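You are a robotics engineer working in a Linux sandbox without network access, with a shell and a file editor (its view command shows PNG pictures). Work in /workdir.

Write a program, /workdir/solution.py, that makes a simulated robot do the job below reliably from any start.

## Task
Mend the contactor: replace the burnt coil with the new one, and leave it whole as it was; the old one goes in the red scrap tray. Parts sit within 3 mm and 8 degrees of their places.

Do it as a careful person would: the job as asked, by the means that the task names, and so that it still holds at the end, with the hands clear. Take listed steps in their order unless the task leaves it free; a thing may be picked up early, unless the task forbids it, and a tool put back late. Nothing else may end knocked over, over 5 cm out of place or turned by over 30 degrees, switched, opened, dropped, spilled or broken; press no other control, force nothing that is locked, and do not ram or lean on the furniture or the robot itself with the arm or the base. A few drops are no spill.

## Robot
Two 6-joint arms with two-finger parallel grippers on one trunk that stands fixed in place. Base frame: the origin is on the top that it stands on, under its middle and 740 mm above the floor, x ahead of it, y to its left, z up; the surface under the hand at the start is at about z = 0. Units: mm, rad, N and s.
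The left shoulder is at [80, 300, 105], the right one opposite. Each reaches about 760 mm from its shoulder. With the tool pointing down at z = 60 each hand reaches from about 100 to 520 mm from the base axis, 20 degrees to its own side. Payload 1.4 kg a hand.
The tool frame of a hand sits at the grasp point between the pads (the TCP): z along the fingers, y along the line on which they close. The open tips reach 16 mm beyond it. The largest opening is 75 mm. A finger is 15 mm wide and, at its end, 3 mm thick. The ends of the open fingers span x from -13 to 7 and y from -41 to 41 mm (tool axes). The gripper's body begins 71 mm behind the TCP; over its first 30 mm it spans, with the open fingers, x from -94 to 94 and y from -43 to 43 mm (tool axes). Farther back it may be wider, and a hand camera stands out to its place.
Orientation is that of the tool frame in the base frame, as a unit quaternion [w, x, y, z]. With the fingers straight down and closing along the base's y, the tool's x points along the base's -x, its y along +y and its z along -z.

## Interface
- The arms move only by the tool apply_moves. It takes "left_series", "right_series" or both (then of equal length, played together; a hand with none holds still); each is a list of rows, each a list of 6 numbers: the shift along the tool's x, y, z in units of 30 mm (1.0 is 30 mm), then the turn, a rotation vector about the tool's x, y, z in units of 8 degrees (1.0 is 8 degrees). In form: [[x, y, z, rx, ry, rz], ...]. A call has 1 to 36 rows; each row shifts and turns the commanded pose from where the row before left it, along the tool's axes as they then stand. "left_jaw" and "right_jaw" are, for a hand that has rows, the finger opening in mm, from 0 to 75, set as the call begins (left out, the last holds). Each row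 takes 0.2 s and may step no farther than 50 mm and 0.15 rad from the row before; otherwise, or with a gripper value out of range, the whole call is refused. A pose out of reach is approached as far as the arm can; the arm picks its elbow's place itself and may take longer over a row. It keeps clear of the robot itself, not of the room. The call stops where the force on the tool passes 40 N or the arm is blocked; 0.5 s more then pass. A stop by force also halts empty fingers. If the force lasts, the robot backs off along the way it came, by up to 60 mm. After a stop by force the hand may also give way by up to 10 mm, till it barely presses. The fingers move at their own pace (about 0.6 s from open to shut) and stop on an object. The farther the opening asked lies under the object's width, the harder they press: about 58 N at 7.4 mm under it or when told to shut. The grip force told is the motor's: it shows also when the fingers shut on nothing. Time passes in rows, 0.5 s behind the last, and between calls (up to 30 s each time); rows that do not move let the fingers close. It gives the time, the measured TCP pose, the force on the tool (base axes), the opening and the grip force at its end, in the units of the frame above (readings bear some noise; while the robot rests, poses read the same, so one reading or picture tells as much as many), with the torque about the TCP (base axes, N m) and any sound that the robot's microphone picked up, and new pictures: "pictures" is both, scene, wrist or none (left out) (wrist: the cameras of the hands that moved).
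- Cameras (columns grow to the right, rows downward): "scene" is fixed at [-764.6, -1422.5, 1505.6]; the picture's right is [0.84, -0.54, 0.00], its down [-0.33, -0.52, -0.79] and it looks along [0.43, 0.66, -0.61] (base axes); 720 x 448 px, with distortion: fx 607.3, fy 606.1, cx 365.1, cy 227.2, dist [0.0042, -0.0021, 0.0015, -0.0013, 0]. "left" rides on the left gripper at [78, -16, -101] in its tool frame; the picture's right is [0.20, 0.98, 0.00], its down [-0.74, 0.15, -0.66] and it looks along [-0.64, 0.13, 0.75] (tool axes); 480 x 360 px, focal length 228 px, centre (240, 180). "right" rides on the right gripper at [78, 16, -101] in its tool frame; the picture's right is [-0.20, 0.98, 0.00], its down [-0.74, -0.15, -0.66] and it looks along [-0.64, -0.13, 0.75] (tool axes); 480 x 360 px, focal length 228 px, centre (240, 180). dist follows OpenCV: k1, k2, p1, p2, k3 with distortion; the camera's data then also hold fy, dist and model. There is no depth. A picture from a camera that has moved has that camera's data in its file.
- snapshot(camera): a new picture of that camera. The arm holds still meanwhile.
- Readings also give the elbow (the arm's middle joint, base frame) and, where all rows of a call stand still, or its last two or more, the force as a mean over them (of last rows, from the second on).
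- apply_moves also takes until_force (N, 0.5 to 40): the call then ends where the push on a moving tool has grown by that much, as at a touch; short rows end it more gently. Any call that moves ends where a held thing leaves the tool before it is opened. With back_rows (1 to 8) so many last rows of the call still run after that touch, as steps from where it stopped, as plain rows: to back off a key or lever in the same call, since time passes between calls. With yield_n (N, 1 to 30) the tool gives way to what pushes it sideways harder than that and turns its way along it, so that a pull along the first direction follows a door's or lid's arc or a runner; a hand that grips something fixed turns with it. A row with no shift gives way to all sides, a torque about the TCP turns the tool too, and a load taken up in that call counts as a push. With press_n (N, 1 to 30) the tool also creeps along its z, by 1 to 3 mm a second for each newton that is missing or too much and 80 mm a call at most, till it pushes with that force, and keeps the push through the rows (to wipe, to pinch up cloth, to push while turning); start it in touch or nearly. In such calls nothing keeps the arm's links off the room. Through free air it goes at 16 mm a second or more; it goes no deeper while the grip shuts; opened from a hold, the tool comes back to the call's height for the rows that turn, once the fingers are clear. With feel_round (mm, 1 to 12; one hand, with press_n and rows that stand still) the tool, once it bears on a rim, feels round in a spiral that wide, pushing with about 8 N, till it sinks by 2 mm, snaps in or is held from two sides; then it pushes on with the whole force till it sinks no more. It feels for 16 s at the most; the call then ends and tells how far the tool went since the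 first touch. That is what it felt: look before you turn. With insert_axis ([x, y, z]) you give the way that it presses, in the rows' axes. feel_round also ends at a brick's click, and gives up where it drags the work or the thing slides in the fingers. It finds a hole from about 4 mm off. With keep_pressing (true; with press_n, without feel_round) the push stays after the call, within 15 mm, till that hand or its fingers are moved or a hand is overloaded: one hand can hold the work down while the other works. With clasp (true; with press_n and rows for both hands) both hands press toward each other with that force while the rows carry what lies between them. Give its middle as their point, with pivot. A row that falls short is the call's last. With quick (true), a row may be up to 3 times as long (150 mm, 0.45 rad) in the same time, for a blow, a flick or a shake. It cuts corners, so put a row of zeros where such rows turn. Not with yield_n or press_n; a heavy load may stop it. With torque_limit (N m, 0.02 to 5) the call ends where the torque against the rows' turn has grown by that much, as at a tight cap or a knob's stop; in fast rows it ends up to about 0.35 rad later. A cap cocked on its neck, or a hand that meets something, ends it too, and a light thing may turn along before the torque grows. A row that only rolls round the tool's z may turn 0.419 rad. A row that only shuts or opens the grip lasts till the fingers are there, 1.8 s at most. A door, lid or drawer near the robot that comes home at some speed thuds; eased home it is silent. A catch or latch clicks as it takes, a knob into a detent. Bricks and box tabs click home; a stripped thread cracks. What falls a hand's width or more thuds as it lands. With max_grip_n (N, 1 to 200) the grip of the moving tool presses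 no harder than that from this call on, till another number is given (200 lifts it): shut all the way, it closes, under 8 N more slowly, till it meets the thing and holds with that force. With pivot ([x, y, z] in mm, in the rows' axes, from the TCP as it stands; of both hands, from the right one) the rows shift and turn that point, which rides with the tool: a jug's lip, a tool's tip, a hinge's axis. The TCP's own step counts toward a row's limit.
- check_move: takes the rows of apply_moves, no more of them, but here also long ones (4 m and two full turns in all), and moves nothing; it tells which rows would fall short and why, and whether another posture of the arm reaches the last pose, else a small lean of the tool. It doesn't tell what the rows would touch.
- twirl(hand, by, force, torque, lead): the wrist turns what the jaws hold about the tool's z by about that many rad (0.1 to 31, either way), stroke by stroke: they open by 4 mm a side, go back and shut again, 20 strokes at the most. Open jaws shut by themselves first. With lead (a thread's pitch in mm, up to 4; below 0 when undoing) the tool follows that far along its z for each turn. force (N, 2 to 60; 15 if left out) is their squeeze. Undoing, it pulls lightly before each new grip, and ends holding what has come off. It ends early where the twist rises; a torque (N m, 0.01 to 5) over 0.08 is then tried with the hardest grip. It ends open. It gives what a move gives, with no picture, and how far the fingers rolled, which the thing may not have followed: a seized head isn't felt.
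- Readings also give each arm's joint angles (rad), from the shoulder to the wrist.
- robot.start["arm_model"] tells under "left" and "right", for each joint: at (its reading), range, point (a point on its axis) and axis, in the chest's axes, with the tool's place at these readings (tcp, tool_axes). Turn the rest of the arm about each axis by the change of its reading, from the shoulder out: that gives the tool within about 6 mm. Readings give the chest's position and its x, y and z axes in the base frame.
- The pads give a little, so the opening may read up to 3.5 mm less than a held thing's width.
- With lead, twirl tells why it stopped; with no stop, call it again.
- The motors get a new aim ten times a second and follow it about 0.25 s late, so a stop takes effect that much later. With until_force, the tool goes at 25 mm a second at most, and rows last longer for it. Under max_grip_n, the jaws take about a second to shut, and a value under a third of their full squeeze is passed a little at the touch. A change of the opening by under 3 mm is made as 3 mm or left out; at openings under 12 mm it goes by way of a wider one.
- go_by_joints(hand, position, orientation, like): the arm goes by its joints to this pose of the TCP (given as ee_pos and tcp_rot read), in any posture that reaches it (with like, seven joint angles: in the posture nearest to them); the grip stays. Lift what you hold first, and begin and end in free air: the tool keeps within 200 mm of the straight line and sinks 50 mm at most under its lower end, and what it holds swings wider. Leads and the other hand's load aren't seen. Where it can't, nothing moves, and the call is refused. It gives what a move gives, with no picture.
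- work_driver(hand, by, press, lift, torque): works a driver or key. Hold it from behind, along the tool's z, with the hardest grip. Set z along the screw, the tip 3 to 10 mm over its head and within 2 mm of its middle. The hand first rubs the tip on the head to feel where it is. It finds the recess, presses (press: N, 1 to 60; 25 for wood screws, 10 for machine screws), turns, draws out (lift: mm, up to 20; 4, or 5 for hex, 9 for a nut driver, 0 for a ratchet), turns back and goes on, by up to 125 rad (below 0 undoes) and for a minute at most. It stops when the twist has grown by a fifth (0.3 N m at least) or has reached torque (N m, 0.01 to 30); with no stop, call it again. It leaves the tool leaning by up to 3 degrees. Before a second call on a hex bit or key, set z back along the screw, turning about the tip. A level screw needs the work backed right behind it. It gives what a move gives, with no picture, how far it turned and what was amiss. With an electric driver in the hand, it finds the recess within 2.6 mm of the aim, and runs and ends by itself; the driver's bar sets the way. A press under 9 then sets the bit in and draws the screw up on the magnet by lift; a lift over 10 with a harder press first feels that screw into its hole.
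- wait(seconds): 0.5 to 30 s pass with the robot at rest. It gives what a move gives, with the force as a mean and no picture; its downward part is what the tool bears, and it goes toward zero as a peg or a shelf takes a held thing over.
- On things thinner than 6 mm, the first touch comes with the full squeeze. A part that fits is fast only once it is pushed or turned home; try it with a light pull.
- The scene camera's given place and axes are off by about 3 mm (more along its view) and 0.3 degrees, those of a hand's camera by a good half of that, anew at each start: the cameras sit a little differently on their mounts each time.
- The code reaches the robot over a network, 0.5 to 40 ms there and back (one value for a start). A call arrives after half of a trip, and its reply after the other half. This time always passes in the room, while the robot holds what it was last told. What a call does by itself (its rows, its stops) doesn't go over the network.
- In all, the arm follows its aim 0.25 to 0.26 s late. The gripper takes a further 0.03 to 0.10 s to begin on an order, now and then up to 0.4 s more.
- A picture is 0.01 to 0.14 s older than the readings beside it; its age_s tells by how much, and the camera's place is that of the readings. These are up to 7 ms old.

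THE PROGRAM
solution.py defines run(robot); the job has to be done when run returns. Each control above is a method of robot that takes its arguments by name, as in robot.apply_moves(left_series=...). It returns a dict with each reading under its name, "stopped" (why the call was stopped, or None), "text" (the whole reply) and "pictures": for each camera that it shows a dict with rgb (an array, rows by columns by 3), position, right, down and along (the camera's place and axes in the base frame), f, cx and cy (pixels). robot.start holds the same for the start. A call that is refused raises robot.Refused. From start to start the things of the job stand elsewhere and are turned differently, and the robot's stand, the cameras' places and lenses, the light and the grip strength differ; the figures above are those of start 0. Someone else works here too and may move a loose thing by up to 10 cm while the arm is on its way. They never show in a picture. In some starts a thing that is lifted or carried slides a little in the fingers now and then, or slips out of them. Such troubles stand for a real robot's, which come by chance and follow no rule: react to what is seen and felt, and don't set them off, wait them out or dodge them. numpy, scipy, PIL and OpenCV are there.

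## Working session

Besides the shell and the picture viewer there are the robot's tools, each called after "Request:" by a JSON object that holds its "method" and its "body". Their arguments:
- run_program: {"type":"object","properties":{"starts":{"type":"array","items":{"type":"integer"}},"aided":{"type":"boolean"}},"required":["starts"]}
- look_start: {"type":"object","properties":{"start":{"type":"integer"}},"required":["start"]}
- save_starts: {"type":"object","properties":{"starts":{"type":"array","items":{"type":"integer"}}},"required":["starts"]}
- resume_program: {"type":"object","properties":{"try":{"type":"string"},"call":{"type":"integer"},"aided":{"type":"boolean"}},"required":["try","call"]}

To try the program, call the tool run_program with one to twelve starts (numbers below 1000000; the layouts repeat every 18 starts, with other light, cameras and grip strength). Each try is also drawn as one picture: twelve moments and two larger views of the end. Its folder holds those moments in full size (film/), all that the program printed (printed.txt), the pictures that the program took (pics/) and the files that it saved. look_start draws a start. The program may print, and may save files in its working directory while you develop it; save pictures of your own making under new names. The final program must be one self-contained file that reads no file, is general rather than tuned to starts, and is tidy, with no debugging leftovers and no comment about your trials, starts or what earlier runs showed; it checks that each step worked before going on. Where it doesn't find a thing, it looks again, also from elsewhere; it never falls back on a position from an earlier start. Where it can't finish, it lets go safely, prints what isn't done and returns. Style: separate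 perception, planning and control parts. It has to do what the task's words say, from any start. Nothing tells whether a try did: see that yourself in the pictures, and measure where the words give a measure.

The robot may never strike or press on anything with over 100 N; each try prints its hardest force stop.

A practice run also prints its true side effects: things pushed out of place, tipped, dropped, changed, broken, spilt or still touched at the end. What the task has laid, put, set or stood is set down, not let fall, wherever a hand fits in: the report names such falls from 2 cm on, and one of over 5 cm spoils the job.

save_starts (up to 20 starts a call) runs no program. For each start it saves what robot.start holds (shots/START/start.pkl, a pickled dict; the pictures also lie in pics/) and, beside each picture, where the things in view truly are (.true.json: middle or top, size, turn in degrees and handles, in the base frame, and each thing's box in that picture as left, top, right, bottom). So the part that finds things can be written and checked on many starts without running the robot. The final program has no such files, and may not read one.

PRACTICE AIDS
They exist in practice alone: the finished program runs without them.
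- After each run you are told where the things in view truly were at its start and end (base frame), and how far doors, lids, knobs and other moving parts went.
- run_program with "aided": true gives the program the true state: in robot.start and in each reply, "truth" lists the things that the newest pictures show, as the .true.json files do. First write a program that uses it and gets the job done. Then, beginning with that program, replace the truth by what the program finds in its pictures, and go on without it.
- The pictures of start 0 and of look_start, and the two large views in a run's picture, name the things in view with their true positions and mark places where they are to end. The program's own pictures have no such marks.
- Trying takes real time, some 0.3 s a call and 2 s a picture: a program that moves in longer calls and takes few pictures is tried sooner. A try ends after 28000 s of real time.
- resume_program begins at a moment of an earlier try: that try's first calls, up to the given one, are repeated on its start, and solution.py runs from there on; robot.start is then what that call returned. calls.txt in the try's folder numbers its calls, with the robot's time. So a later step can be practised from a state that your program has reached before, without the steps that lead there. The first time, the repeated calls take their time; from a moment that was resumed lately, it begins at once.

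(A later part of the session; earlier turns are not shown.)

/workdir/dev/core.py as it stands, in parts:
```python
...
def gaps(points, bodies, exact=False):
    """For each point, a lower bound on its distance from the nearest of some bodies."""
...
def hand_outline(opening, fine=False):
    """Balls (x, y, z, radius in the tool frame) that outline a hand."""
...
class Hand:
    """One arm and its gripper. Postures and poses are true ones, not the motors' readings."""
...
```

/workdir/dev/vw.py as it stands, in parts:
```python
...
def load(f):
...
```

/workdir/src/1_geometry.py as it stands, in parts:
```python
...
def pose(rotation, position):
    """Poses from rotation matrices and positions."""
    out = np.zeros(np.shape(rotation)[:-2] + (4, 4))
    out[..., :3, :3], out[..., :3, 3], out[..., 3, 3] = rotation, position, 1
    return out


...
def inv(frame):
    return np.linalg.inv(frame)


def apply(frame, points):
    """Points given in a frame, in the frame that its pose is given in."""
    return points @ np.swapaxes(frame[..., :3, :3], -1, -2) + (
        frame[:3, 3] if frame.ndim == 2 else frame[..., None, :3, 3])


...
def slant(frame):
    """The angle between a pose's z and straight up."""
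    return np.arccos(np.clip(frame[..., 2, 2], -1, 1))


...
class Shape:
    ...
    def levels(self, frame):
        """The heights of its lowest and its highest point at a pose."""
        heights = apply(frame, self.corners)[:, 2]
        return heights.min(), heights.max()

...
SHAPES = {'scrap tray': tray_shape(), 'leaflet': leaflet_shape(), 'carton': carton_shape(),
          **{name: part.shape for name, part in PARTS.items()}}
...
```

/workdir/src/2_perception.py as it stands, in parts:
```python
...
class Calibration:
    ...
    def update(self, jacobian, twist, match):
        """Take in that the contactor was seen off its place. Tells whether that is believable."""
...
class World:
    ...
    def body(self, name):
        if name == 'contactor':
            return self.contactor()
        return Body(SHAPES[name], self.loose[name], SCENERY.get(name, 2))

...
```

```bash
cd /workdir; cat src/3_planning.py
```

```text
# =============================================================================
# Planning
# =============================================================================

# pose: that of the tool in the part's frame; width: that of the part between the fingers.
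Grip = namedtuple('Grip', 'cost pose width')
# target: the pose in which the part is to be left; place: what it is then in or on.
Plan = namedtuple('Plan', 'cost hand grip target place')


def ranked(options):
    """The possible ones of some grips or plans, cheapest first."""
    return sorted((option for option in options if option.cost < np.inf), key=lambda o: o.cost)


# ---- keeping clear

def gaps(points, bodies, exact=False):
    """For each point, a lower bound on its distance from the nearest of some bodies."""
    points = np.asarray(points, np.float32)
    least = np.full(points.shape[:-1], np.inf, np.float32)
    for body in bodies:
        local = apply(inv(body.pose).astype(np.float32), points.reshape(-1, 3)).T
        for planes in body.shape.planes if exact else body.shape.bulk:
            gap = (planes[:, :3] @ local + planes[:, 3:]).max(0) - body.slack
            least = np.minimum(least, gap.reshape(least.shape))
    return least


@lru_cache
def hand_outline(opening, fine=False):
    """Balls (x, y, z, radius in the tool frame) that outline a hand."""
    points = [np.unique(gripper_shape(opening).corners, axis=0),
              lattice((-90, -46, -64), (8, 46, -64), 12 if fine else 33)]
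    if fine:
        z, far, *faces = np.transpose(FINGER[::-1])
        points.append([(x, side * (opening / 2 + np.interp(level, z, y)), level)
                       for level, y, side in product(range(16, -60, -4), faces, (-1, 1))
                       for x in np.linspace(np.interp(level, z, far), 7, 6)])
    balls = [(80, 0, -105, 30), (40, 0, -112, 20), (-44, 0, -120, 42), (-44, 0, -170, 45)]
    return np.r_[np.pad(np.vstack(points), ((0, 0), (0, 1))), balls]


def clearance(arm, joints, outline, bodies):
    """How far the hand and the forearm stay from some bodies, and from the bench."""
    tool, points, _ = arm.chain(joints)
    share = np.linspace(0, 1, 5)[:, None]
    forearm = points[..., 2:3, :] * (1 - share) + points[..., 3:4, :] * share
    centres = np.concatenate([apply(tool, outline[:, :3]), forearm], -2)
    radii = np.r_[outline[:, 3], [45] * 5]
    return (gaps(centres, bodies) - radii).min(-1), (centres[..., 2] - radii).min(-1)


def between(knots, count):
    """Evenly spaced postures on the straight pieces between knots (the second last axis)."""
    share = np.arange(1, count + 1)[:, None] / count
    pieces = knots[..., :-1, None, :] * (1 - share) + knots[..., 1:, None, :] * share
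    return np.concatenate([knots[..., :1, :], pieces.reshape(knots.shape[:-2] + (-1, 6))], -2)


def detours(arm, start, goal):
    """Pairs of postures to pass through: over the straight way, at various heights."""
    line = between(np.array([start, goal]), 4)
    tools = arm.tool(line)
    low, high = sorted(tools[[0, -1], 2, 3])
    levels = np.array([low + 25, high, high + 20, high + 50])
    joints, room = arm.solve(np.array([[raised(tool, level - tool[2, 3]) for level in levels]
                                       for tool in tools]))
    stops = [(i, joints[i, j]) for i, j in np.argwhere(room > .02)]
    return np.array([line[[1, 3]]] + [(a, b) for (i, a), (j, b) in product(stops, stops) if i < j])


def route(arm, start, goal, outline, bodies, cruise, laden):
    """A path of postures that keeps clear of some bodies, and at a cruising height over the bench.

    A load is carried no higher than need be."""
    def cheapest(vias):
        ends = np.ones((len(vias), 1, 1))
        paths = between(np.concatenate([ends * start, vias, ends * goal], 1), 12)
        clear, height = clearance(arm, paths, outline, bodies)
        steps = (np.linalg.norm(np.diff(arm.tool(paths)[..., :3, 3], axis=1), axis=2)
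                 + 60 * np.linalg.norm(np.diff(paths, axis=1), axis=2))
        toll = (1 + (np.maximum(0, 32 - clear) / 9) ** 2
                + (np.maximum(0, cruise - height) / 12) ** 2 + laden * (height / 70) ** 2)
        best = (steps * np.maximum(toll[:, 1:], toll[:, :-1])).sum(1).argmin()
        return vias[best], paths[best], clear[best], height[best], np.cumsum(np.r_[0, steps[best]])

    vias, random = detours(arm, start, goal), np.random.default_rng(0)
    for spread in (.3, .25, .2, .15, .1, .07, .05, .03):
        best, path, clear, height, way = cheapest(vias)
        clear = np.minimum(clear, height)
        wanted = np.minimum(clear[0] + way / 5, clear[-1] + (way[-1] - way) / 5).clip(max=24)
        too_high = laden and height.max() > height[[0, -1]].max() + 35
        if (clear >= wanted - 2).all() and not too_high:
            break
        shaken = best + spread * random.normal(size=(60, 2, 6)) * (1, 1, 1, 1, .5, 1)
        vias = np.r_[best[None], shaken.clip(*(arm.limits + (.06, -.06)).T)]
    if clear.min() < min(6, clear[0] - 4, clear[-1] - 4):
        raise Trouble('there is no clear way for the arm')
    return path


# ---- grips

def jaw_gap(width):
    """The opening with which the fingers go round something of that width."""
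    return int(min(75, width + 18))


# For each axis of a part, the turn that makes fingers which close along y close along that axis.
ACROSS = {'x': rot([0, 0, np.pi / 2]), 'y': np.eye(3), 'z': rot([np.pi / 2, 0, 0])}


def usual_grips(name, for_contactor):
    """Grips from above on an upright part. A coil on the bench may be held either way."""
    part = PARTS[name]
    faces = part.faces[:2 if 'coil' in name and not for_contactor else 1]
    best = 5 if name == 'cover' else 15   # the tilt from which the camera sees past the part
    return [Grip(abs(tilt - best) / 12, pose(ACROSS[axis], (0, 0, part.grip))
                 @ pointing_down(0, *np.radians([way, tilt])), width)
            for (axis, width, _), way, tilt in product(faces, (0, 180), range(0, 41, 5))]


@lru_cache
def pinches(name):
    """Grips on a part from all round and of all depths. The more of the pads bears, the better."""
    shape, grips = SHAPES[name], []
    part, pad = [Body(shape, slack=0)], lattice((-28, 0, -13), (7, 0, 16), 2)
    pad = pad[pad[:, 0] > np.interp(pad[:, 2], *np.transpose(FINGER[::-1])[:2])]
    tries = np.array([pointing_down(0, *np.radians([way, tilt])) @ upright(-2, 0, depth - 16)
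                      for way, tilt in product((0, 180), range(0, 360, 6))
                      for depth in range(-18, 19, 3)])
    for axis, width, middle in PARTS[name].faces:
        tools, outline = pose(ACROSS[axis], middle) @ tries, hand_outline(jaw_gap(width - 12), True)
        areas = np.min([4 * (gaps(apply(tools, pad + (0, y, 0)), part, True) < 0).sum(1)
                        for y in (1 - width / 2, width / 2 - 1)], 0)
        clear = (gaps(apply(tools, outline[:, :3]), part, True) - outline[:, 3]).min(1)
        masses = apply(inv(tools), shape.mass_centre[None])[:, 0]
        levers = np.linalg.norm(masses - (2, 0, 8), axis=1)
        grips += [Grip(2 + (400 + 10 * lever) / area + 10 / (80 - width), tool, width)
                  for tool, area, lever, free in zip(tools, areas, levers, clear > 2)
                  if free and area > 45]
    return grips


def cramp(name, grip, frame, bodies=()):
    """What it costs if the hand slants much, or has little room on its way down to a part."""
    tool, outline = frame @ grip.pose, hand_outline(jaw_gap(grip.width), True)
    tilt = np.pi - slant(tool)
    if tilt > 1:
        return np.inf
    points, foot = apply(tool, outline[:, :3]), SHAPES[name].levels(frame)[0]
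    clear = (points[:, 2] - outline[:, 3]).min() - foot * (foot < 6)
    if bodies and clear > 2:
        way = [points, *(apply(backed(tool, back), outline[:, :3]) for back in (6, 14, 25))]
        clear = min(clear, (gaps(way, bodies, True) - outline[:, 3]).min() + 1)
    return 2 * tilt ** 2 + 15 / clear if clear > 2 else np.inf


def leaned(name, stance, grip):
    """A stance, or a pose that drops gently into it, if that spares the hand much slant."""
    shape, tool = SHAPES[name], stance @ grip.pose
    axis, excess = -np.sign(tool[2, 0]) * tool[:3, 1], np.pi - slant(tool) - .55
    if not .15 < excess < 1.1 or abs(axis[2]) > .2:
        return stance
    return shape.resting(rot(min(excess, .6 * shape.tipping(stance, axis)) * axis) @ stance[:3, :3])


def leaving(name, grip, stance):
    """What it costs to leave a part in a stance from a grip."""
    frame = leaned(name, stance, grip)
    return cramp(name, grip, frame) + 3 * np.linalg.norm(frame[2, :3] - stance[2, :3])


@lru_cache
def righting_grips(name):
    """For each stance of a part, grips that bring it nearer to upright, with all cost to come."""
    grips, stances = pinches(name), SHAPES[name].stances
    taking = np.array([[6 + grip.cost + cramp(name, grip, stance, [Body(SHAPES[name], stance)])
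                        for grip in grips] for stance in stances])
    leave = np.array([[leaving(name, grip, stance) for grip in grips] for stance in stances])
    ahead = np.r_[0, [np.inf] * (len(stances) - 1)]
    for _ in range(4):
        totals = taking + (leave + ahead[:, None]).min(0)
        ahead[1:] = totals[1:].min(1)
    return [ranked(grip._replace(cost=cost) for grip, cost in zip(grips, row)) for row in totals]


def distinct(plans, count):
    """For each hand, the first few of some plans whose grips differ in more than depth."""
    kinds = {}
    for plan in plans:
        turn = tuple((3 * plan.grip.pose[:3, :3]).round().ravel())
        kinds.setdefault(plan.hand, {}).setdefault(turn, plan)
    return [plan for kind in kinds.values() for plan in list(kind.values())[:count]]


def open_height(name, frame, tool):
    """How far over a tool pose its open fingers are well clear of a part."""
    return SHAPES[name].levels(frame)[1] - tool[2, 3] + 42


def likeliest_seat(misses):
    """How far off its seeming place a seat most likely is, given the offsets that missed it.

    The pictures tell least about x, as the camera looks that way."""
    offsets = grid(.5, 12)

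    def catches(tries):
        errors = (np.reshape(tries, (-1, 1, 3)) - offsets)[..., :2]
        return .8 * np.exp(-(errors / 1.15) ** 4).prod(2)

    odds = bell(offsets, 0, (1, .6, 1)) + .3 * bell(offsets, 0, (3.5, 1.2, 1))
    return offsets[(catches(offsets) @ (odds * (1 - catches(misses)).prod(0))).argmax()]


class Planner:
    """Chooses hands, grips, places and ways."""

    def __init__(self, world, hands):
        self.world, self.hands = world, hands
        self.random = np.random.default_rng(0)
        self.whim = 0   # by how much costs are shaken, so that what has failed is not repeated
        self.refused = {side: [] for side in hands}   # tool poses that a hand cannot be taken to

    def _shaken(self, cost):
        return cost + self.whim * self.random.random()

    def obstacles(self, hand, *but, resting=False):
        """What a hand has to keep clear of; the other arm is where it is, or at rest."""
        bodies = self.world.bodies(*but) + [Body(MAST, slack=6), Body(FEET, slack=5)]
        for other in self.hands.values():
            if other is not hand:
                bodies += other.bodies(35, self.rest(other) if resting else None)
        return bodies

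    # ---- postures and ways

    @staticmethod
    def rest(hand):
        """The posture in which an arm is out of the way."""
        position = hand.arm.foot + (150, 105 * HANDS[hand.side], 185)
        return hand.arm.solve(pointing_down(position, 0, .35))[0]

    @staticmethod
    def lookout(hand, inward):
        """The posture from which a hand's camera looks over the bench, turned inward."""
        side = HANDS[hand.side]
        position = hand.arm.foot + (170 * np.cos(inward / 4), -side * 170 * np.sin(inward / 4), 185)
        return hand.arm.solve(pointing_down(position, -side * inward, .3))[0]

    def viewpoints(self, point):
        """Hands and postures from which a camera sees a point well: best first, no two alike."""
        found, chosen, point = [], [], np.array([*point[:2], 20])
        spots = list(product((250, 310, 400, 520), (.2, .45, .7, .95), (-1, -.5, 0, .5, 1)))
        for hand in self.hands.values():
            bearing = np.arctan2(*(point - hand.arm.foot)[1::-1])
            bodies, lens = self.obstacles(hand, resting=True), hand.mount[:3, 3]
            for distance, pitch, swing in spots:
                eye = point - distance * pointing_down(point, bearing + swing, pitch)[:3, 2]
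                tool = pointing_down(eye, bearing + swing, pitch - .35) @ upright(*-lens)
                joints, room = hand.arm.solve(tool)
                clear, height = clearance(hand.arm, joints, hand_outline(75), bodies)
                if room > .05 and clear > 20 and height > 110:
                    hidden = gaps(np.linspace(eye, point, 30)[:-4], self.world.bodies()).min() < 0
                    cost = self._shaken(distance / 70 + pitch + 3 * hidden)
                    found.append((cost, hand, joints, eye))
        for _, hand, joints, eye in sorted(found, key=lambda item: item[0]):
            if all(np.linalg.norm(eye - other) > 130 for _, _, other in chosen):
                chosen.append((hand, joints, eye))
        return [(hand, joints) for hand, joints, _ in chosen]

    def route(self, hand, goal, start=None):
        outline = hand_outline(round(hand.opening))
        if hand.load:
            load = apply(hand.load_pose, lattice(SHAPES[hand.load].low, SHAPES[hand.load].high, 35))
            outline = np.r_[outline, np.pad(load, ((0, 0), (0, 1)))]
        cruise = 130 if self.world.lost else 58
        return route(hand.arm, hand.joints if start is None else start, goal, outline,
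                     self.obstacles(hand), cruise, bool(hand.load))

    def lift(self, name, frame, place):
        """How far a part at some pose has to rise to be clear of a place."""
        level = {'contactor': self.world.contactor(name).shape.high[2] + 15, 'scrap tray': 65}
        return max(30, level.get(place, 0) - SHAPES[name].levels(frame)[0])

    def escape(self, hand):
        """How far a laden hand has to rise for its load to be clear of what is under it."""
        name, frame = hand.load, hand.held_pose
        level = {'contactor': self.world.contactor().shape.high[2] + 15, 'scrap tray': 65}
        return level.get(self.world.place_of(name, frame), 30) - SHAPES[name].levels(frame)[0]

    def hover(self, name, frame, grip, place):
        """How high over its grip on a part the hand comes and goes."""
        return max(self.lift(name, frame, place), open_height(name, frame, frame @ grip.pose))

    def dip(self, name, frame, grip, place):
        """The tool poses on the way down to a grip on a part, and up again."""
        height = self.hover(name, frame, grip, place)
        return [backed(frame @ grip.pose, back) for back in (height, 0, height)]

    def refuse(self, hand, tool):
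        self.refused[hand.side].append(tool)

    # ---- grips and places

    def strain(self, hand, name, grips, frames, place):
        """For each grip and each pose of a part, how awkward it is there; inf where impossible."""
        tools = frames @ np.array([grip.pose for grip in grips])[:, None]
        height = min(self.hover(name, frames[0], grip, place) for grip in grips) + 8
        joints, room = hand.arm.solve(np.array([tools, raised(tools, height)]))
        cost, usable = np.full(tools.shape[:2], np.inf), room.min(0) > .03
        for refused in self.refused[hand.side]:
            usable &= np.abs((tools - refused) * (100, 100, 100, 1)).max((2, 3)) > 12
        if usable.any():
            joints, room = joints[:, usable], room[:, usable].min(0)
            bodies = self.obstacles(hand, name, *{place} & {'contactor'}, resting=True)
            outline = hand_outline(jaw_gap(min(grip.width for grip in grips)))
            clear = clearance(hand.arm, joints, outline, bodies)[0].min(0)
            reach = np.linalg.norm(tools[usable, :2, 3] - hand.arm.foot[:2], axis=1)
            cost[usable] = np.where(clear > 2, (
                10 * np.maximum(0, .25 - room) + np.maximum(0, 30 - clear) ** 2 / 120
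                + np.abs(joints[0, :, 5]) / 2 + np.abs(reach - 290) / 100
                + np.maximum(0, 210 - reach) / 20), np.inf)
        return cost

    def options(self, name, grips, frames, place):
        """The hands and grips that can serve one of some poses, as plans, best first."""
        plans = []
        for hand in self.hands.values() if grips else ():
            for grip, costs in zip(grips, self.strain(hand, name, grips, frames, place)):
                cost = self._shaken(grip.cost + costs.min())
                plans.append(Plan(cost, hand, grip, frames[costs.argmin()], place))
        return ranked(plans)

    def targets(self, name, place):
        """The upright poses in which a part may be left at a place, and what each costs."""
        if place == 'bench':
            return self.spots(name)
        if place == 'contactor':
            frames = self.world.seat(name) @ turns((0, 180) if 'coil' in name else (0,))
            return frames, np.zeros(len(frames))
        frames = np.array([upright(x, 0, TRAY_FLOOR) @ turn
                           for x, turn in product((-22, 0, 22), turns(range(0, 360, 30)))])
        return self.world.pose(place) @ frames, np.abs(frames[:, 0, 3]) / 20

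    def spots(self, name):
        """Free poses for a part on the bench round the contactor, and what each costs."""
        middle = self.world.calibration.contactor[:3, 3]
        places = middle + grid(30, 11)
        distance = np.linalg.norm(places - middle, axis=1)
        bodies = self.world.bodies(name) + [Body(MAST, slack=70), Body(FEET, slack=25)]
        free = gaps(places + (0, 0, 5), bodies, True) - np.hypot(*SHAPES[name].high[:2])
        cost = distance / 100 + np.maximum(0, 45 - free) / 15
        for other in set(self.world.loose) & set(PARTS) - {name}:
            apart = np.linalg.norm(places - self.world.loose[other][:3, 3], axis=1)
            cost += np.maximum(0, (170 if other == 'new coil' else 120) - apart) / 10
        if 'leaflet' in self.world.loose:
            ways = np.linspace(middle, places, 9)[3:] + (0, 0, 60)
            cost += np.maximum(0, 70 - gaps(ways, [self.world.body('leaflet')]).min(0)) / 15
        for point in self.world.shunned:
            cost += np.maximum(0, 110 - np.linalg.norm(places - point, axis=1)) / 5
        keep = np.flatnonzero((free > 5) & (distance < 330) & (places[:, 0] > 60))
        headings = turns(range(0, 360, 30))
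        frames = [upright(*place) @ turn for place, turn in product(places[keep], headings)]
        return np.array(frames).reshape(-1, 4, 4), np.repeat(cost[keep], len(headings))

    def setdowns(self, name, pickups, stance, place='bench', onward=()):
        """Plans that follow some pickups by laying the part at a place in a stance.

        If onward plans are given, one of their grips has to be able to take it from there."""
        places, costs = self.targets(name, place)
        plans = []
        if onward and len(places):
            costs = costs + 5 + np.min([
                plan.cost + self.strain(plan.hand, name, [plan.grip], places @ stance, place)[0]
                for plan in distinct(onward, 3)], 0)
        places, costs = places[costs < np.inf], costs[costs < np.inf]
        for pickup in distinct(pickups, 8) if len(places) else ():
            if sum(plan.hand is pickup.hand for plan in ranked(plans)) < 4:
                frames = places @ leaned(name, stance, pickup.grip)
                strain = self.strain(pickup.hand, name, [pickup.grip], frames, place)[0]
                total = pickup.cost + costs + strain
                for _ in range(2):
                    target = frames[total.argmin()]
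                    plans.append(pickup._replace(cost=total.min(), target=target, place=place))
                    total[np.linalg.norm(frames[:, :3, 3] - target[:3, 3], axis=1) < 70] = np.inf
        return ranked(plans)

    def deliveries(self, name, place):
        """Plans that take an upright part to a place, or on the bench to where that is easier."""
        source, plans, onward = self.world.place_of(name), [], ()
        pickups = self.options(name, usual_grips(name, source == 'contactor'),
                               self.world.pose(name)[None], source)
        if place != 'bench':
            frames, costs = self.targets(name, place)
            grips = usual_grips(name, place == 'contactor')
            for pickup in pickups:
                if pickup.grip.width in [grip.width for grip in grips]:
                    total = costs + self.strain(pickup.hand, name, [pickup.grip], frames, place)[0]
                    plans.append(pickup._replace(cost=pickup.cost + total.min(),
                                                 target=frames[total.argmin()], place=place))
            onward = self.options(name, grips, frames, place)[:1]
            if not onward or min([plan.cost for plan in plans], default=np.inf) < 13:
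                return ranked(plans)
        return ranked(plans + self.setdowns(name, pickups, np.eye(4), onward=onward))

    def rightings(self, name, pickups, place):
        """Plans that follow some pickups by standing the part upright on the bench, or a step
        nearer to that. In the scrap tray it may lie any way up."""
        branches, plans = [], []
        for lying, (stance, grips) in enumerate(zip(SHAPES[name].stances, righting_grips(name))):
            usable = ranked(plan._replace(cost=plan.cost + leaving(name, plan.grip, stance))
                            for plan in pickups)
            if usable and (not lying or place == 'scrap tray'):
                branches.append((usable[0].cost, usable, stance, place, ()))
            elif usable and grips:
                onward = [Plan(grip.cost, hand, grip, None, place)
                          for grip, hand in product(grips, self.hands.values())]
                branches.append((usable[0].cost + grips[0].cost, usable, stance, place, onward))
        for bound, *branch in sorted(branches, key=lambda branch: branch[0]):
            if not plans or bound < plans[0].cost:
                plans = ranked(plans + self.setdowns(name, *branch))
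        return plans

    def transfers(self, name, place):
        """Plans for taking a part to the 'bench', 'scrap tray' or 'contactor', or toward it."""
        world, frame = self.world, self.world.pose(name)
        stands = world.over_seat(name) or not world.astray(name)
        plans = self.deliveries(name, place) if stands else []
        if plans or name in world.seated:
            return plans
        near = [body._replace(slack=min(body.slack, 2)) for body in world.bodies(name)
                if gaps([frame[:3, 3]], [body])[0] < 160]
        near.append(Body(SHAPES[name], frame))
        grips = ranked(grip._replace(cost=grip.cost + cramp(name, grip, frame, near))
                       for grip in usual_grips(name, True) + pinches(name))
        pickups = self.options(name, grips, frame[None], world.place_of(name))
        return (place == 'scrap tray' and self.rightings(name, pickups, place)
                or self.rightings(name, pickups, 'bench'))

    def unloadings(self, hand):
        """Plans for putting what a hand holds on the bench, or in the tray if it is scrap.

        At worst the fingertips touch down a little before it does."""
        grips = [Grip(3 * back, inv(hand.load_pose) @ upright(z=-back), hand.load_width)
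                 for back in (0, 6, 12)]
        pickups = [Plan(grip.cost, hand, grip, None, None) for grip in grips]
        scrap = hand.load == 'burnt coil' and 'scrap tray' in self.world.loose
        return [plan for place in ['scrap tray'] * scrap + ['bench']
                for plan in self.rightings(hand.load, pickups, place)[:6]]
```

```bash
cd /workdir/dev; export OMP_NUM_THREADS=1 OPENBLAS_NUM_THREADS=1; cat tr.py; python tr.py 032_start92 "burnt coil" 110 170; python tr.py 032_start92 "red scrap tray" 0 170; ls ../runs/032_start92/st | head -50; cat shim.py
```

```text
"""tr.py run name: the true poses of a thing over a run"""
import pickle,glob,sys
last=None
for f in sorted(glob.glob(f'/workdir/runs/{sys.argv[1]}/vw/*.pkl'),key=lambda f:int(f.split('/')[-1].split('_')[0])):
    n=int(f.split('/')[-1].split('_')[0])
    if len(sys.argv)>3 and not int(sys.argv[3])<=n<=int(sys.argv[4]): continue
    for k,t in pickle.load(open(f,'rb'))['truth'].items():
        s=(t['centre'],t.get('yaw'),t.get('tilt'))
        if sys.argv[2] in k and s!=last: print(n,*s,end=' | '); last=s
print()
110 [349.0, 99.0, 92.0] -91.0 1 | 112 [357.0, -185.0, 87.0] 0.0 2 | 119 [362.0, -216.0, 87.0] -90.0 1 | 126 [374.0, -176.0, 96.0] 180.0 66 | 139 [370.0, -171.0, 99.0] 179.0 69 | 142 [366.0, -173.0, 98.0] 180.0 67 | 155 [370.0, -166.0, 100.0] 179.0 68 | 
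0 [370.0, -170.0, 20.0] -90.0 0 | 139 [371.0, -167.0, 20.0] -90.0 0 | 155 [371.0, -166.0, 20.0] -91.0 0 | 
0.pkl
1.pkl
10.pkl
100.pkl
101.pkl
102.pkl
103.pkl
104.pkl
105.pkl
106.pkl
107.pkl
108.pkl
109.pkl
11.pkl
110.pkl
111.pkl
112.pkl
113.pkl
114.pkl
115.pkl
116.pkl
117.pkl
118.pkl
119.pkl
12.pkl
120.pkl
121.pkl
122.pkl
123.pkl
124.pkl
125.pkl
126.pkl
127.pkl
128.pkl
129.pkl
13.pkl
130.pkl
131.pkl
132.pkl
133.pkl
134.pkl
135.pkl
136.pkl
137.pkl
138.pkl
139.pkl
14.pkl
140.pkl
141.pkl
142.pkl
"""development wrapper: logs calls, estimates against the truth, and overlays"""
import sys,time,pickle,traceback,os,functools
sys.path.insert(0,'/workdir/dev')
import numpy as np, cv2
import core as c, show
np.set_printoptions(precision=2,suppress=True,linewidth=200)
NAMES={'cover':'contactor cover','armature':'steel armature','scrap tray':'red scrap tray','leaflet':'contactor leaflet'}
class S: C=None; log=None; n=0; t=0; truth={}; pic=0; job=None; depth=0; draw=True
def log(*a):
    print(f'[{S.n:3d} t{S.t:6.1f}]','  '*S.depth,*a,file=S.log,flush=True)
def save_state():
    j=S.job
    if j is None: return
    os.makedirs('st',exist_ok=True)
    pickle.dump((j.world,{k:{a:b for a,b in vars(h).items() if a!='robot'} for k,h in j.hands.items()}),open(f'st/{S.n}.pkl','wb'))
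def load_job(robot,run,n):
    S.log=open('log.txt','w'); install(); S.n=n; robot=Robot(robot)
    world,hands=pickle.load(open(f'/workdir/runs/{run}/st/{n}.pkl','rb'))
    j=c.Job.__new__(c.Job); j.robot,j.world,j.hands=robot,world,{}
    for k,d in hands.items():
        h=c.Hand.__new__(c.Hand); h.gripped_at=d['load_pose']; vars(h).update(d); h.robot=robot; j.hands[k]=h
    j.eyes=c.Eyes(robot,world,j.hands); j.planner=c.Planner(world,j.hands); S.job=j
    j.handled,j.stuck,j.unchecked,j.put_off=None,False,False,set()
    for k,val in vars(c.World()).items():
        if not hasattr(world,k): setattr(world,k,val)
    return j
class Robot:
    def __init__(s,r):
        s.r=r; s.start=r.start; s.Refused=r.Refused; s.note(r.start)
    def note(s,rep):
        if 'time' in rep: S.t=rep['time']
        for t in rep.get('truth') or []:
            if 'centre' in t: S.truth[t['name']]=(S.n,t)
            if 'centre' in t and S.C is None and t['name']=='contactor cover' and abs(t['centre'][2]-70)<1: S.C=c.upright(*t['centre'][:2],0,np.radians(t['yaw']+90))
    def __getattr__(s,name):
        f=getattr(s.r,name)
        def g(**k):
            save_state(); S.n+=1
            try: rep=f(**k)
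            except s.r.Refused as e:
                log('REFUSED',name,e); raise
            s.note(rep)
            if name=='apply_moves':
                h='left' if 'left_series' in k else 'right'; rows=np.array(k[h+'_series'])
                opts={a:b for a,b in k.items() if 'series' not in a}
                log(f'move {h} {len(rows)}r d={rows[:,:3].sum(0)*30} {opts or ""} -> {np.array(rep[h+"_ee_pos"])} F{np.array(rep[h+"_force"])} w{rep[h+"_grip_width"]} g{rep[h+"_finger_force"]}',
                    ('HEARD '+str(rep['heard'])) if rep.get('heard') else '', ('STOP '+str(rep['stopped'])) if rep['stopped'] else '', 'REACH' if 'out of reach' in rep['text'] else '')
            elif name=='check_move':
                if 'short' in rep['text']: log('check',rep['text'][:300])
            elif name=='snapshot':
                cam=k['camera']; S.pic=S.n
                log('snapshot',cam)
            else: log(name,k,rep.get('text','')[:200])
            return rep
        return g
def err(name,T):
    t=S.truth.get(NAMES.get(name,name))
    if not t or t[0]<S.pic: return ''
    t=t[1]; true=np.array(t['centre']); yaw=t['yaw']
    if S.C is not None and S.job is not None and S.job.world.contactor_found:
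        T=c.inv(S.job.world.calibration.contactor)@T; true=c.apply(c.inv(S.C),true); yaw-=np.degrees(c.heading(S.C))
    ctr=c.apply(T,c.SHAPES[name].centre)
    dy=(np.degrees(c.heading(T))-yaw-90+45)%90-45
    return f'ERR {(ctr-true).round(1)} yaw {dy:.1f}'
def desc(T):
    return f'{T[:3,3]} yaw {np.degrees(c.heading(T)):.1f} tilt {np.degrees(np.arccos(min(1,abs(T[2,2])))):.1f}'
def overlay(tag,view,items):
    if not S.draw: return
    os.makedirs('ov',exist_ok=True)
    cv2.imwrite(f'ov/{S.n:03d}_{tag.replace(" ","_")}.jpg',show.draw(view,items,2),[cv2.IMWRITE_JPEG_QUALITY,88])
def hook(cls,name,after=None,before=False):
    f=getattr(cls,name)
    @functools.wraps(f)
    def g(self,*a,**k):
        if before:
            log('>',name,*[x for x in a if isinstance(x,(str,int,float))],*[x.side for x in a if isinstance(x,c.Hand)]); S.depth+=1
        try: r=f(self,*a,**k)
        except c.Trouble as e:
            if before and not getattr(e,'logged',0): log('TROUBLE',repr(e)); e.logged=1
            raise
        except Exception as e:
            if not getattr(e,'logged',0): log('CRASH',traceback.format_exc()); e.logged=1
            raise
        finally:
            if before: S.depth-=1
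        if after: after(self,r,*a,**k)
        return r
    setattr(cls,name,g)
def install():
    exec(open('/workdir/dev/hooks.py').read(),globals())
def run(robot):
    S.log=open('log.txt','w'); install(); t0=time.process_time()
    try: c.run(Robot(robot))
    except Exception:
        tb=traceback.format_exc(); log(tb); print(tb.strip().split('\n')[-1])
    print(f'calls {S.n} time {S.t:.0f} cpu {time.process_time()-t0:.0f}')
```

```bash
cd /workdir/dev; cat hooks.py; cat ed.py; cat build.sh
```

```text
for _n in [n for n,v in vars(c.Job).items() if callable(v) and not n.startswith('_') and n not in('steps_left','offset','advance','work')]:
    hook(c.Job,_n,before=True)
for _n in ('go','feel_down','set_down','grasp','release','rise','snap','unsnap'):
    if hasattr(c.Hand,_n): hook(c.Hand,_n,before=True)
_track=c.track
def track(view,shape,guess,doubt,others=(),*a,**k):
    m=_track(view,shape,guess,doubt,others,*a,**k); S.last=(view,shape,guess,m,others); return m
c.track=track
_upd=c.Calibration.update
def upd(self,J,tw,match):
    noise=c.inv(match.information+c.inv(c.scatter(1,300)))*1.3/match.quality**3+c.scatter(.0008,.12)
    mah=tw@np.linalg.solve(J@self.covariance@J.T+noise,tw)
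    r=_upd(self,J,tw,match); S.upd=(tw,f'{r} mah {mah:.0f}/{300*match.quality**3+match.support/20:.0f} q0={match.quality:.2f}'); return r
c.Calibration.update=upd
def a_view(self,view,name,picture=None):
    w=self.world
    if w.contactor_found:
        b=w.contactor(); m=c.fit(view,b.shape,b.pose,c.scatter(.001,.1),w.bodies('contactor'),(1.5,))
        tw,ok=getattr(S,'upd',None) or (np.zeros(6),None); S.upd=None
        log(f'view {name} anchored={view.anchored} q={m.quality:.2f} n={m.support:.0f} innov {np.degrees(tw[:3])} {tw[3:]} {ok} C={desc(b.pose)}')
        overlay('view_'+name,view,[(b.shape,b.pose,w.bodies('contactor'))])
hook(c.Eyes,'view',a_view)
_locate=c.Search.locate
def locate(self,seeds,hints=(),known=None):
    t0=time.process_time(); s=_locate(self,seeds,hints,known); shape=self.shape
    name=([n for n,v in c.SHAPES.items() if v is shape]+['contactor'])[0]
    r=np.ptp(seeds[:,0,3])/2; kind='fallen' if self.terrain else 'standing'
    log(f'locate {name} {kind} r{r:.0f} merit {s.merit:.1f} score {s.score:.2f} q {s.match.quality:.2f} n {s.match.support:.0f} {desc(s.match.pose)} up {s.match.pose[2,:3]}',err(name,s.match.pose) if name in c.SHAPES else '',f'{time.process_time()-t0:.1f}s')
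    if s.merit>0: overlay(f'loc_{name}_{r:.0f}',self.views[-1],[(shape,s.match.pose,self.bodies)])
    return s
c.Search.locate=locate
_held=c.Eyes.measure_held
def measure_held(self,hand,view):
    before=hand.held_pose; g0=hand.gripped_at; r=_held(self,hand,view); shape=c.SHAPES[hand.load]
    _,_,_,m,others=S.last; T=hand.held_pose; slid='SLID' if hand.gripped_at is not g0 else ''; tw=c.twist_between(before,T,c.apply(before,shape.centre))
    rel=c.inv(self.world.calibration.contactor)@T
    log(f'held {hand.load} {r}{slid} q {m.quality:.2f} n {m.support:.0f} change {np.degrees(tw[:3])} {tw[3:]} rel {rel[:3,3]} {np.degrees(c.rotvec(rel[:3,:3]))}',err(hand.load,T))
    keep=view.blockers; view.blockers=[b for b in keep if b.shape is not shape]
    overlay('held_'+hand.load,view,[(shape,T,others)]); view.blockers=keep
    return r
c.Eyes.measure_held=measure_held
def a_seated(self,r,name,view,*a,**k):
    view,shape,guess,m,others=S.last; rel=c.inv(guess)@m.pose
    log(f'sits {name} {r} q {m.quality:.2f} n {m.support:.0f} rel {rel[:3,3]} {np.degrees(c.rotvec(rel[:3,:3]))}',err(name,m.pose))
    overlay('seated_'+name,view,[(shape,m.pose,others)])
hook(c.Eyes,'sits',a_seated)
def a_refine(self,r,name,view):
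    view,shape,guess,m,others=S.last; rel=c.inv(guess)@m.pose
    log(f'refine {name} q {m.quality:.2f} n {m.support:.0f} rel {rel[:3,3]} {np.degrees(c.rotvec(rel[:3,:3]))}',err(name,m.pose))
    overlay('refine_'+name,view,[(shape,m.pose,others)])
hook(c.Eyes,'refine',a_refine)
def a_bare(self,r,view,name,frame):
    shape=c.SHAPES[name]
    points=c.apply(frame,c.lattice(shape.low-15,shape.high+15,7))*(1,1,0)
    pixels=view.project(points[view.sees(points,self.world.bodies())])[0]
    column,row=pixels.round().astype(int).T
    log(f'bare {r} {(view.odds[c.BENCH,row,column]<-1.8).sum()}/{len(pixels)} of {len(points)}')
hook(c.Eyes,'bare',a_bare)
def _plans(label):
    def wrap(f):
        def g(self,*a):
            t0=time.process_time(); plans=f(self,*a)
            log(f'{label} {[x for x in a if isinstance(x,str)]} {len(plans)} plans {time.process_time()-t0:.1f}s')
            for p in plans[:2]:
                log(f'  plan cost {p.cost:.1f} {p.hand.side} w{p.grip.width:.0f} grip-tilt {np.degrees(np.pi-c.slant(p.grip.pose)):.0f} {p.place} target {desc(p.target)}')
            return plans
        return g
    return wrap
c.Planner.transfers=_plans('transfers')(c.Planner.transfers)
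c.Planner.unloadings=_plans('unloadings')(c.Planner.unloadings)
def a_feas(self,r,*a):
    if not r: log('NOT feasible')
hook(c.Job,'feasible',a_feas)
S.moves=[]
_send=c.Hand._send
def send(self,commands,**o):
    r0,c0=self.reading.copy(),self.command.copy()
    try: return _send(self,commands,**o)
    finally:
        S.moves.append(dict(n=S.n,side=self.side,r0=r0,c0=c0,cmds=np.array(commands),c1=self.command.copy(),r1=self.reading.copy(),opt=o,load=self.load,fr=getattr(self,'friction',np.zeros((2,6))).copy()))
        pickle.dump(S.moves,open('moves.pkl','wb'))
c.Hand._send=send
def a_init(self,r,*a): S.job=self
hook(c.Job,'__init__',a_init)
for _n in ('nudge',): hook(c.Hand,_n,before=True)
_View=c.View.__init__
def vinit(self,picture,camera,blockers,*a):
    _View(self,picture,camera,blockers,*a); self.picture=picture
c.View.__init__=vinit
def keep_view(self,view,name,picture=None):
    os.makedirs('vw',exist_ok=True)
    pic={k:v for k,v in view.picture.items() if k!='rgb'}; pic['png']=cv2.imencode('.png',np.asarray(view.picture['rgb']))[1]
    pickle.dump(dict(pic=pic,camera=view.camera,blockers=[(np.array(b.shape.planes),b.shape.materials,b.pose,b.slack,[n for n,v in c.SHAPES.items() if v is b.shape]) for b in view.blockers],doubt=view.doubt,anchored=view.anchored,world=self.world,
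        truth={k:t for k,(n,t) in S.truth.items() if n>=S.pic},gripped={k:h.gripped_at for k,h in self.hands.items()},C=S.C,hands={k:(h.pose,h.opening,h.load,h.load_pose) for k,h in self.hands.items()}),open(f'vw/{S.n:03d}_{name}.pkl','wb'))
hook(c.Eyes,'view',keep_view)

# ---- drops let in on purpose, for practice (dev/drops.json: {"start key": [[part, nth carrying call, share], ...]})
import json
_inner=c.Hand._send
S.drops=None; S.count={}
def dropping(self,commands,**o):
    if S.drops is None:
        S.drops=[]
        if os.path.exists('/workdir/dev/drops.json'):
            cfg=json.load(open('/workdir/dev/drops.json'))
            rng=np.random.default_rng([cfg['seed'],int(abs(self.robot.start['pictures']['scene']['position'][0])*1000)])
            for _ in range(cfg['count']):
                S.drops.append([str(rng.choice(list(c.PARTS),p=cfg['p'])),int(rng.integers(1,3)),rng.random()])
            log('DROPS',S.drops)
    job=S.job
    if self.load and getattr(S,'carrying',0) and len(commands)>4 and not o:
        S.count[self.load]=S.count.get(self.load,0)+1
        for d in S.drops:
            if d[0]==self.load and d[1]<=S.count[self.load]:
                S.drops.remove(d); k=max(1,int(len(commands)*d[2]))
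                _inner(self,commands[:k])
                log('INJECT drop',self.load,desc(self.held_pose))
                name,self.load=self.load,None
                _inner(self,[self.command]*3,**{f'{self.side}_jaw':float(min(75,self.load_width+12))})
                w=self.load_width; self.load=name
                return _inner(self,[self.command]*3,**{f'{self.side}_jaw':float(max(0,w-10))})
    return _inner(self,commands,**o)
c.Hand._send=dropping
_carry=c.Job.carry
def carry(self,*a):
    S.carrying=1
    try: return _carry(self,*a)
    finally: S.carrying=0
c.Job.carry=carry
G,P,L,C,J=['/workdir/src/'+n for n in ('1_geometry.py','2_perception.py','3_planning.py','4_control.py','5_job.py')]
H='/workdir/dev/hooks.py'
def sub(p,a,b,n=1):
    s=open(p).read(); assert s.count(a)>=1,(p,a); assert n!=1 or s.count(a)==1,(p,a,s.count(a)); open(p,'w').write(s.replace(a,b))
def span(p,a,b,new):
    s=open(p).read(); assert s.count(a)==1,(a,s.count(a)); i=s.index(a); j=s.index(b,i+1) if b else len(s); open(p,'w').write(s[:i]+new+s[j:])
cd /workdir && cat src/[1-9]_*.py > dev/core.py
```

```bash
cd /workdir/dev; export OMP_NUM_THREADS=1 OPENBLAS_NUM_THREADS=1; cat > t.py <<'E'
import pickle,sys,numpy as np, core as c
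np.set_printoptions(precision=1,suppress=True,linewidth=200)
run=sys.argv[1]
for n in map(int,sys.argv[2:]):
    world,hands=pickle.load(open(f'/workdir/runs/{run}/st/{n}.pkl','rb'))
    H={}
    for k,d in hands.items():
        h=c.Hand.__new__(c.Hand); vars(h).update(d); H[k]=h
    for h in H.values():
        if h.load:
            T=h.held_pose; tray=world.loose['scrap tray']; sh=c.SHAPES[h.load]
            o=c.hand_outline(round(h.opening),True); P=c.apply(h.pose,o[:,:3]); g=c.gaps(P,[world.body('scrap tray')._replace(slack=0)],True)-o[:,3]
            print(n,'tcp',h.pose[:3,3],'slant',np.degrees(np.pi-c.slant(h.pose)).round(),'centre',c.apply(T,sh.centre),'low',sh.levels(T)[0].round(1),'low in tray',sh.levels(c.inv(tray)@T)[0].round(1),'tray',tray[:3,3],'hand-tray gap',g.min().round(1),o[g.argmin()])
E
python t.py 032_start92 126 128 131 132 133 142 148 149 165 180 195; grep -n "FINGER\b" ../src/1_geometry.py | head; sed -n '/^FINGER/,/^MAST/p' ../src/1_geometry.py; grep -n "^PARTS" -A16 ../src/1_geometry.py
```

```text
126 tcp [ 379.4 -164.9   87.3] slant 35.0 centre [ 378.1 -159.5   85.5] low 61.4 low in tray 71.0 tray [ 375.9 -157.    -9. ] hand-tray gap 45.7 [-12.8 -26.6   4.    0. ]
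128 tcp [ 372.  -161.9   84.7] slant 35.0 centre [ 370.7 -156.6   82.9] low 58.8 low in tray 68.7 tray [ 368.1 -155.    -9.8] hand-tray gap 43.2 [-12.8 -26.6   4.    0. ]
131 tcp [ 371.6 -161.6   38.1] slant 35.0 centre [ 370.3 -156.3   36.3] low 12.4 low in tray 22.0 tray [ 368.1 -155.    -9.8] hand-tray gap 6.3 [-40.2 -36.4 -28.    0. ]
132 tcp [ 371.5 -159.3   39. ] slant 36.0 centre [ 370.2 -153.9   37.3] low 13.5 low in tray 23.2 tray [ 368.1 -155.    -9.8] hand-tray gap 6.3 [-40.2 -36.4 -28.    0. ]
133 tcp [ 372.2 -158.6   39.5] slant 37.0 centre [ 370.9 -153.2   37.9] low 14.2 low in tray 23.9 tray [ 368.1 -155.    -9.8] hand-tray gap 6.2 [-40.2 -36.4 -28.    0. ]
142 tcp [ 370.2 -160.    88.6] slant 36.0 centre [ 368.3 -154.7   86.7] low 62.3 low in tray 72.9 tray [ 368.1 -155.    -9.8] hand-tray gap 47.5 [-12.8 -26.6   4.    0. ]
148 tcp [ 371.3 -155.8   37.1] slant 36.0 centre [ 369.4 -150.4   35.2] low 10.7 low in tray 22.6 tray [ 367.2 -150.4  -10.7] hand-tray gap 6.7 [-40.2 -36.4 -28.    0. ]
149 tcp [ 371.2 -154.2   37.9] slant 37.0 centre [ 369.3 -148.8   36. ] low 11.6 low in tray 23.5 tray [ 367.2 -150.4  -10.7] hand-tray gap 6.6 [-40.2 -36.4 -28.    0. ]
165 tcp [ 372.6 -153.1   38.3] slant 38.0 centre [ 370.5 -147.7   36.8] low 12.4 low in tray 24.4 tray [ 367.6 -149.8  -10.6] hand-tray gap 6.4 [-40.2 -36.4 -28.    0. ]
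180 tcp [ 373.7 -151.5   38.1] slant 37.0 centre [ 371.8 -146.1   36.4] low 12.0 low in tray 24.0 tray [ 368.2 -147.9  -10.8] hand-tray gap 6.8 [-40.2 -36.4 -28.    0. ]
195 tcp [ 374.6 -150.    38.3] slant 38.0 centre [ 372.6 -144.5   36.6] low 12.3 low in tray 24.1 tray [ 370.7 -147.9  -10.5] hand-tray gap 6.4 [-40.2  36.4 -28.    0. ]
429:FINGER = ((16, -2, 0, 2), (-13, -28, 0, 7), (-50, -58, 2, 24), (-72, -58, 2, 27))
438:                    for z, far, inner, outer in FINGER]
FINGER = ((16, -2, 0, 2), (-13, -28, 0, 7), (-50, -58, 2, 24), (-72, -58, 2, 27))


@lru_cache
def gripper_shape(opening):
    """The gripper in the tool frame."""
    shape = Shape()
    for side in (-1, 1):
        sections = [[(x, side * (opening / 2 + y), z) for x in (far, 7) for y in (inner, outer)]
                    for z, far, inner, outer in FINGER]
        for first, second in zip(sections, sections[1:]):
            shape.solid('black', first + second)
    shape.box('black', -90, 8, -46, 46, -101, -64, '')
    return shape.finish(shape.solids)


def rods_shape(rods, boxes=()):
    """A piece of the robot: round rods, each given by its ends and its radius, and boxes."""
    shape = Shape()
    for rod in rods:
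        shape.rod(*rod)
    for box in boxes:
        shape.box('black', *box, '')
    return shape.finish(shape.solids)


MAST = rods_shape([((0, 0, 0), (0, 0, 50), 47), ((0, 0, 50), (0, 0, 90), 36),
382:PARTS = {
383-    'cover': Part(cover_shape(), 26, 54, (98, 47, 19), (
384-        ('y', 58, (0, 0, 45)), ('y', 58, (-25, 0, 36)), ('y', 58, (25, 0, 36)),
385-        ('x', 44, (0, 0, 80)))),
386-    'contact carrier': Part(carrier_shape(), 71, 20.5, (26, 12), (
387-        ('y', 36, (0, 0, 9)), ('x', 68, (0, 0, 9)), ('x', 10, (0, 0, 30)), ('y', 10, (0, 0, 30)),
388-        ('z', 20, (-21, 0, 10)), ('z', 20, (21, 0, 10)))),
389-    'armature': Part(armature_shape(), 55.5, 24, (26, 10), (
390-        ('y', 20, (0, 0, 15)), ('x', 58, (0, 0, 17)), ('x', 58, (0, 0, 3)),
391-        ('z', 23, (0, 0, 11.5)))),
392-    'burnt coil': Part(coil_shape(burnt=True), 31, 22, (46, 26), COIL_FACES),
393-    'new coil': Part(coil_shape(burnt=False), 31, 22, (46, 26), COIL_FACES),
394-}
395-SHAPES = {'scrap tray': tray_shape(), 'leaflet': leaflet_shape(), 'carton': carton_shape(),
396-          **{name: part.shape for name, part in PARTS.items()}}
397-# Two parts look much the same upside down, but for dark streaks across one face: whether that is
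398-# the top face, at which x they may run, and their least mean contrast.
```

```bash
cd /workdir/dev; export OMP_NUM_THREADS=1 OPENBLAS_NUM_THREADS=1; cat ov.py | head -20; python ov.py 032_start92 113_loc 120_loc 127_loc 126_held
```

```text
import sys,glob,cv2,numpy as np
# usage: ov.py run pattern [pattern...] [-cN] [-kSCALE]
run=sys.argv[1]; cols=2; k=1; pats=[]
for a in sys.argv[2:]:
    if a.startswith('-c'): cols=int(a[2:])
    elif a.startswith('-k'): k=float(a[2:])
    else: pats.append(a)
d=f'/workdir/runs/{run}' if not run.startswith('/') else run
fs=[f for p in pats for f in sorted(glob.glob(f'{d}/ov/{p}*'))]
ims=[]
for f in fs:
    im=cv2.imread(f); im=cv2.resize(im,(int(960*k),int(720*k)),interpolation=cv2.INTER_AREA)
    cv2.putText(im,f.split('/')[-1][:-4],(5,18),0,.55,(255,255,255),2); ims.append(im)
while len(ims)%cols: ims.append(ims[0]*0)
cv2.imwrite('/tmp/v.png',np.vstack([np.hstack(ims[i:i+cols]) for i in range(0,len(ims),cols)]))
print(len(fs))
7
```

```bash
cd /workdir/dev; python ov.py 032_start92 113_loc 120_loc 127_loc_scrap_tray_25 126_held -k0.7
```

```text
6
```

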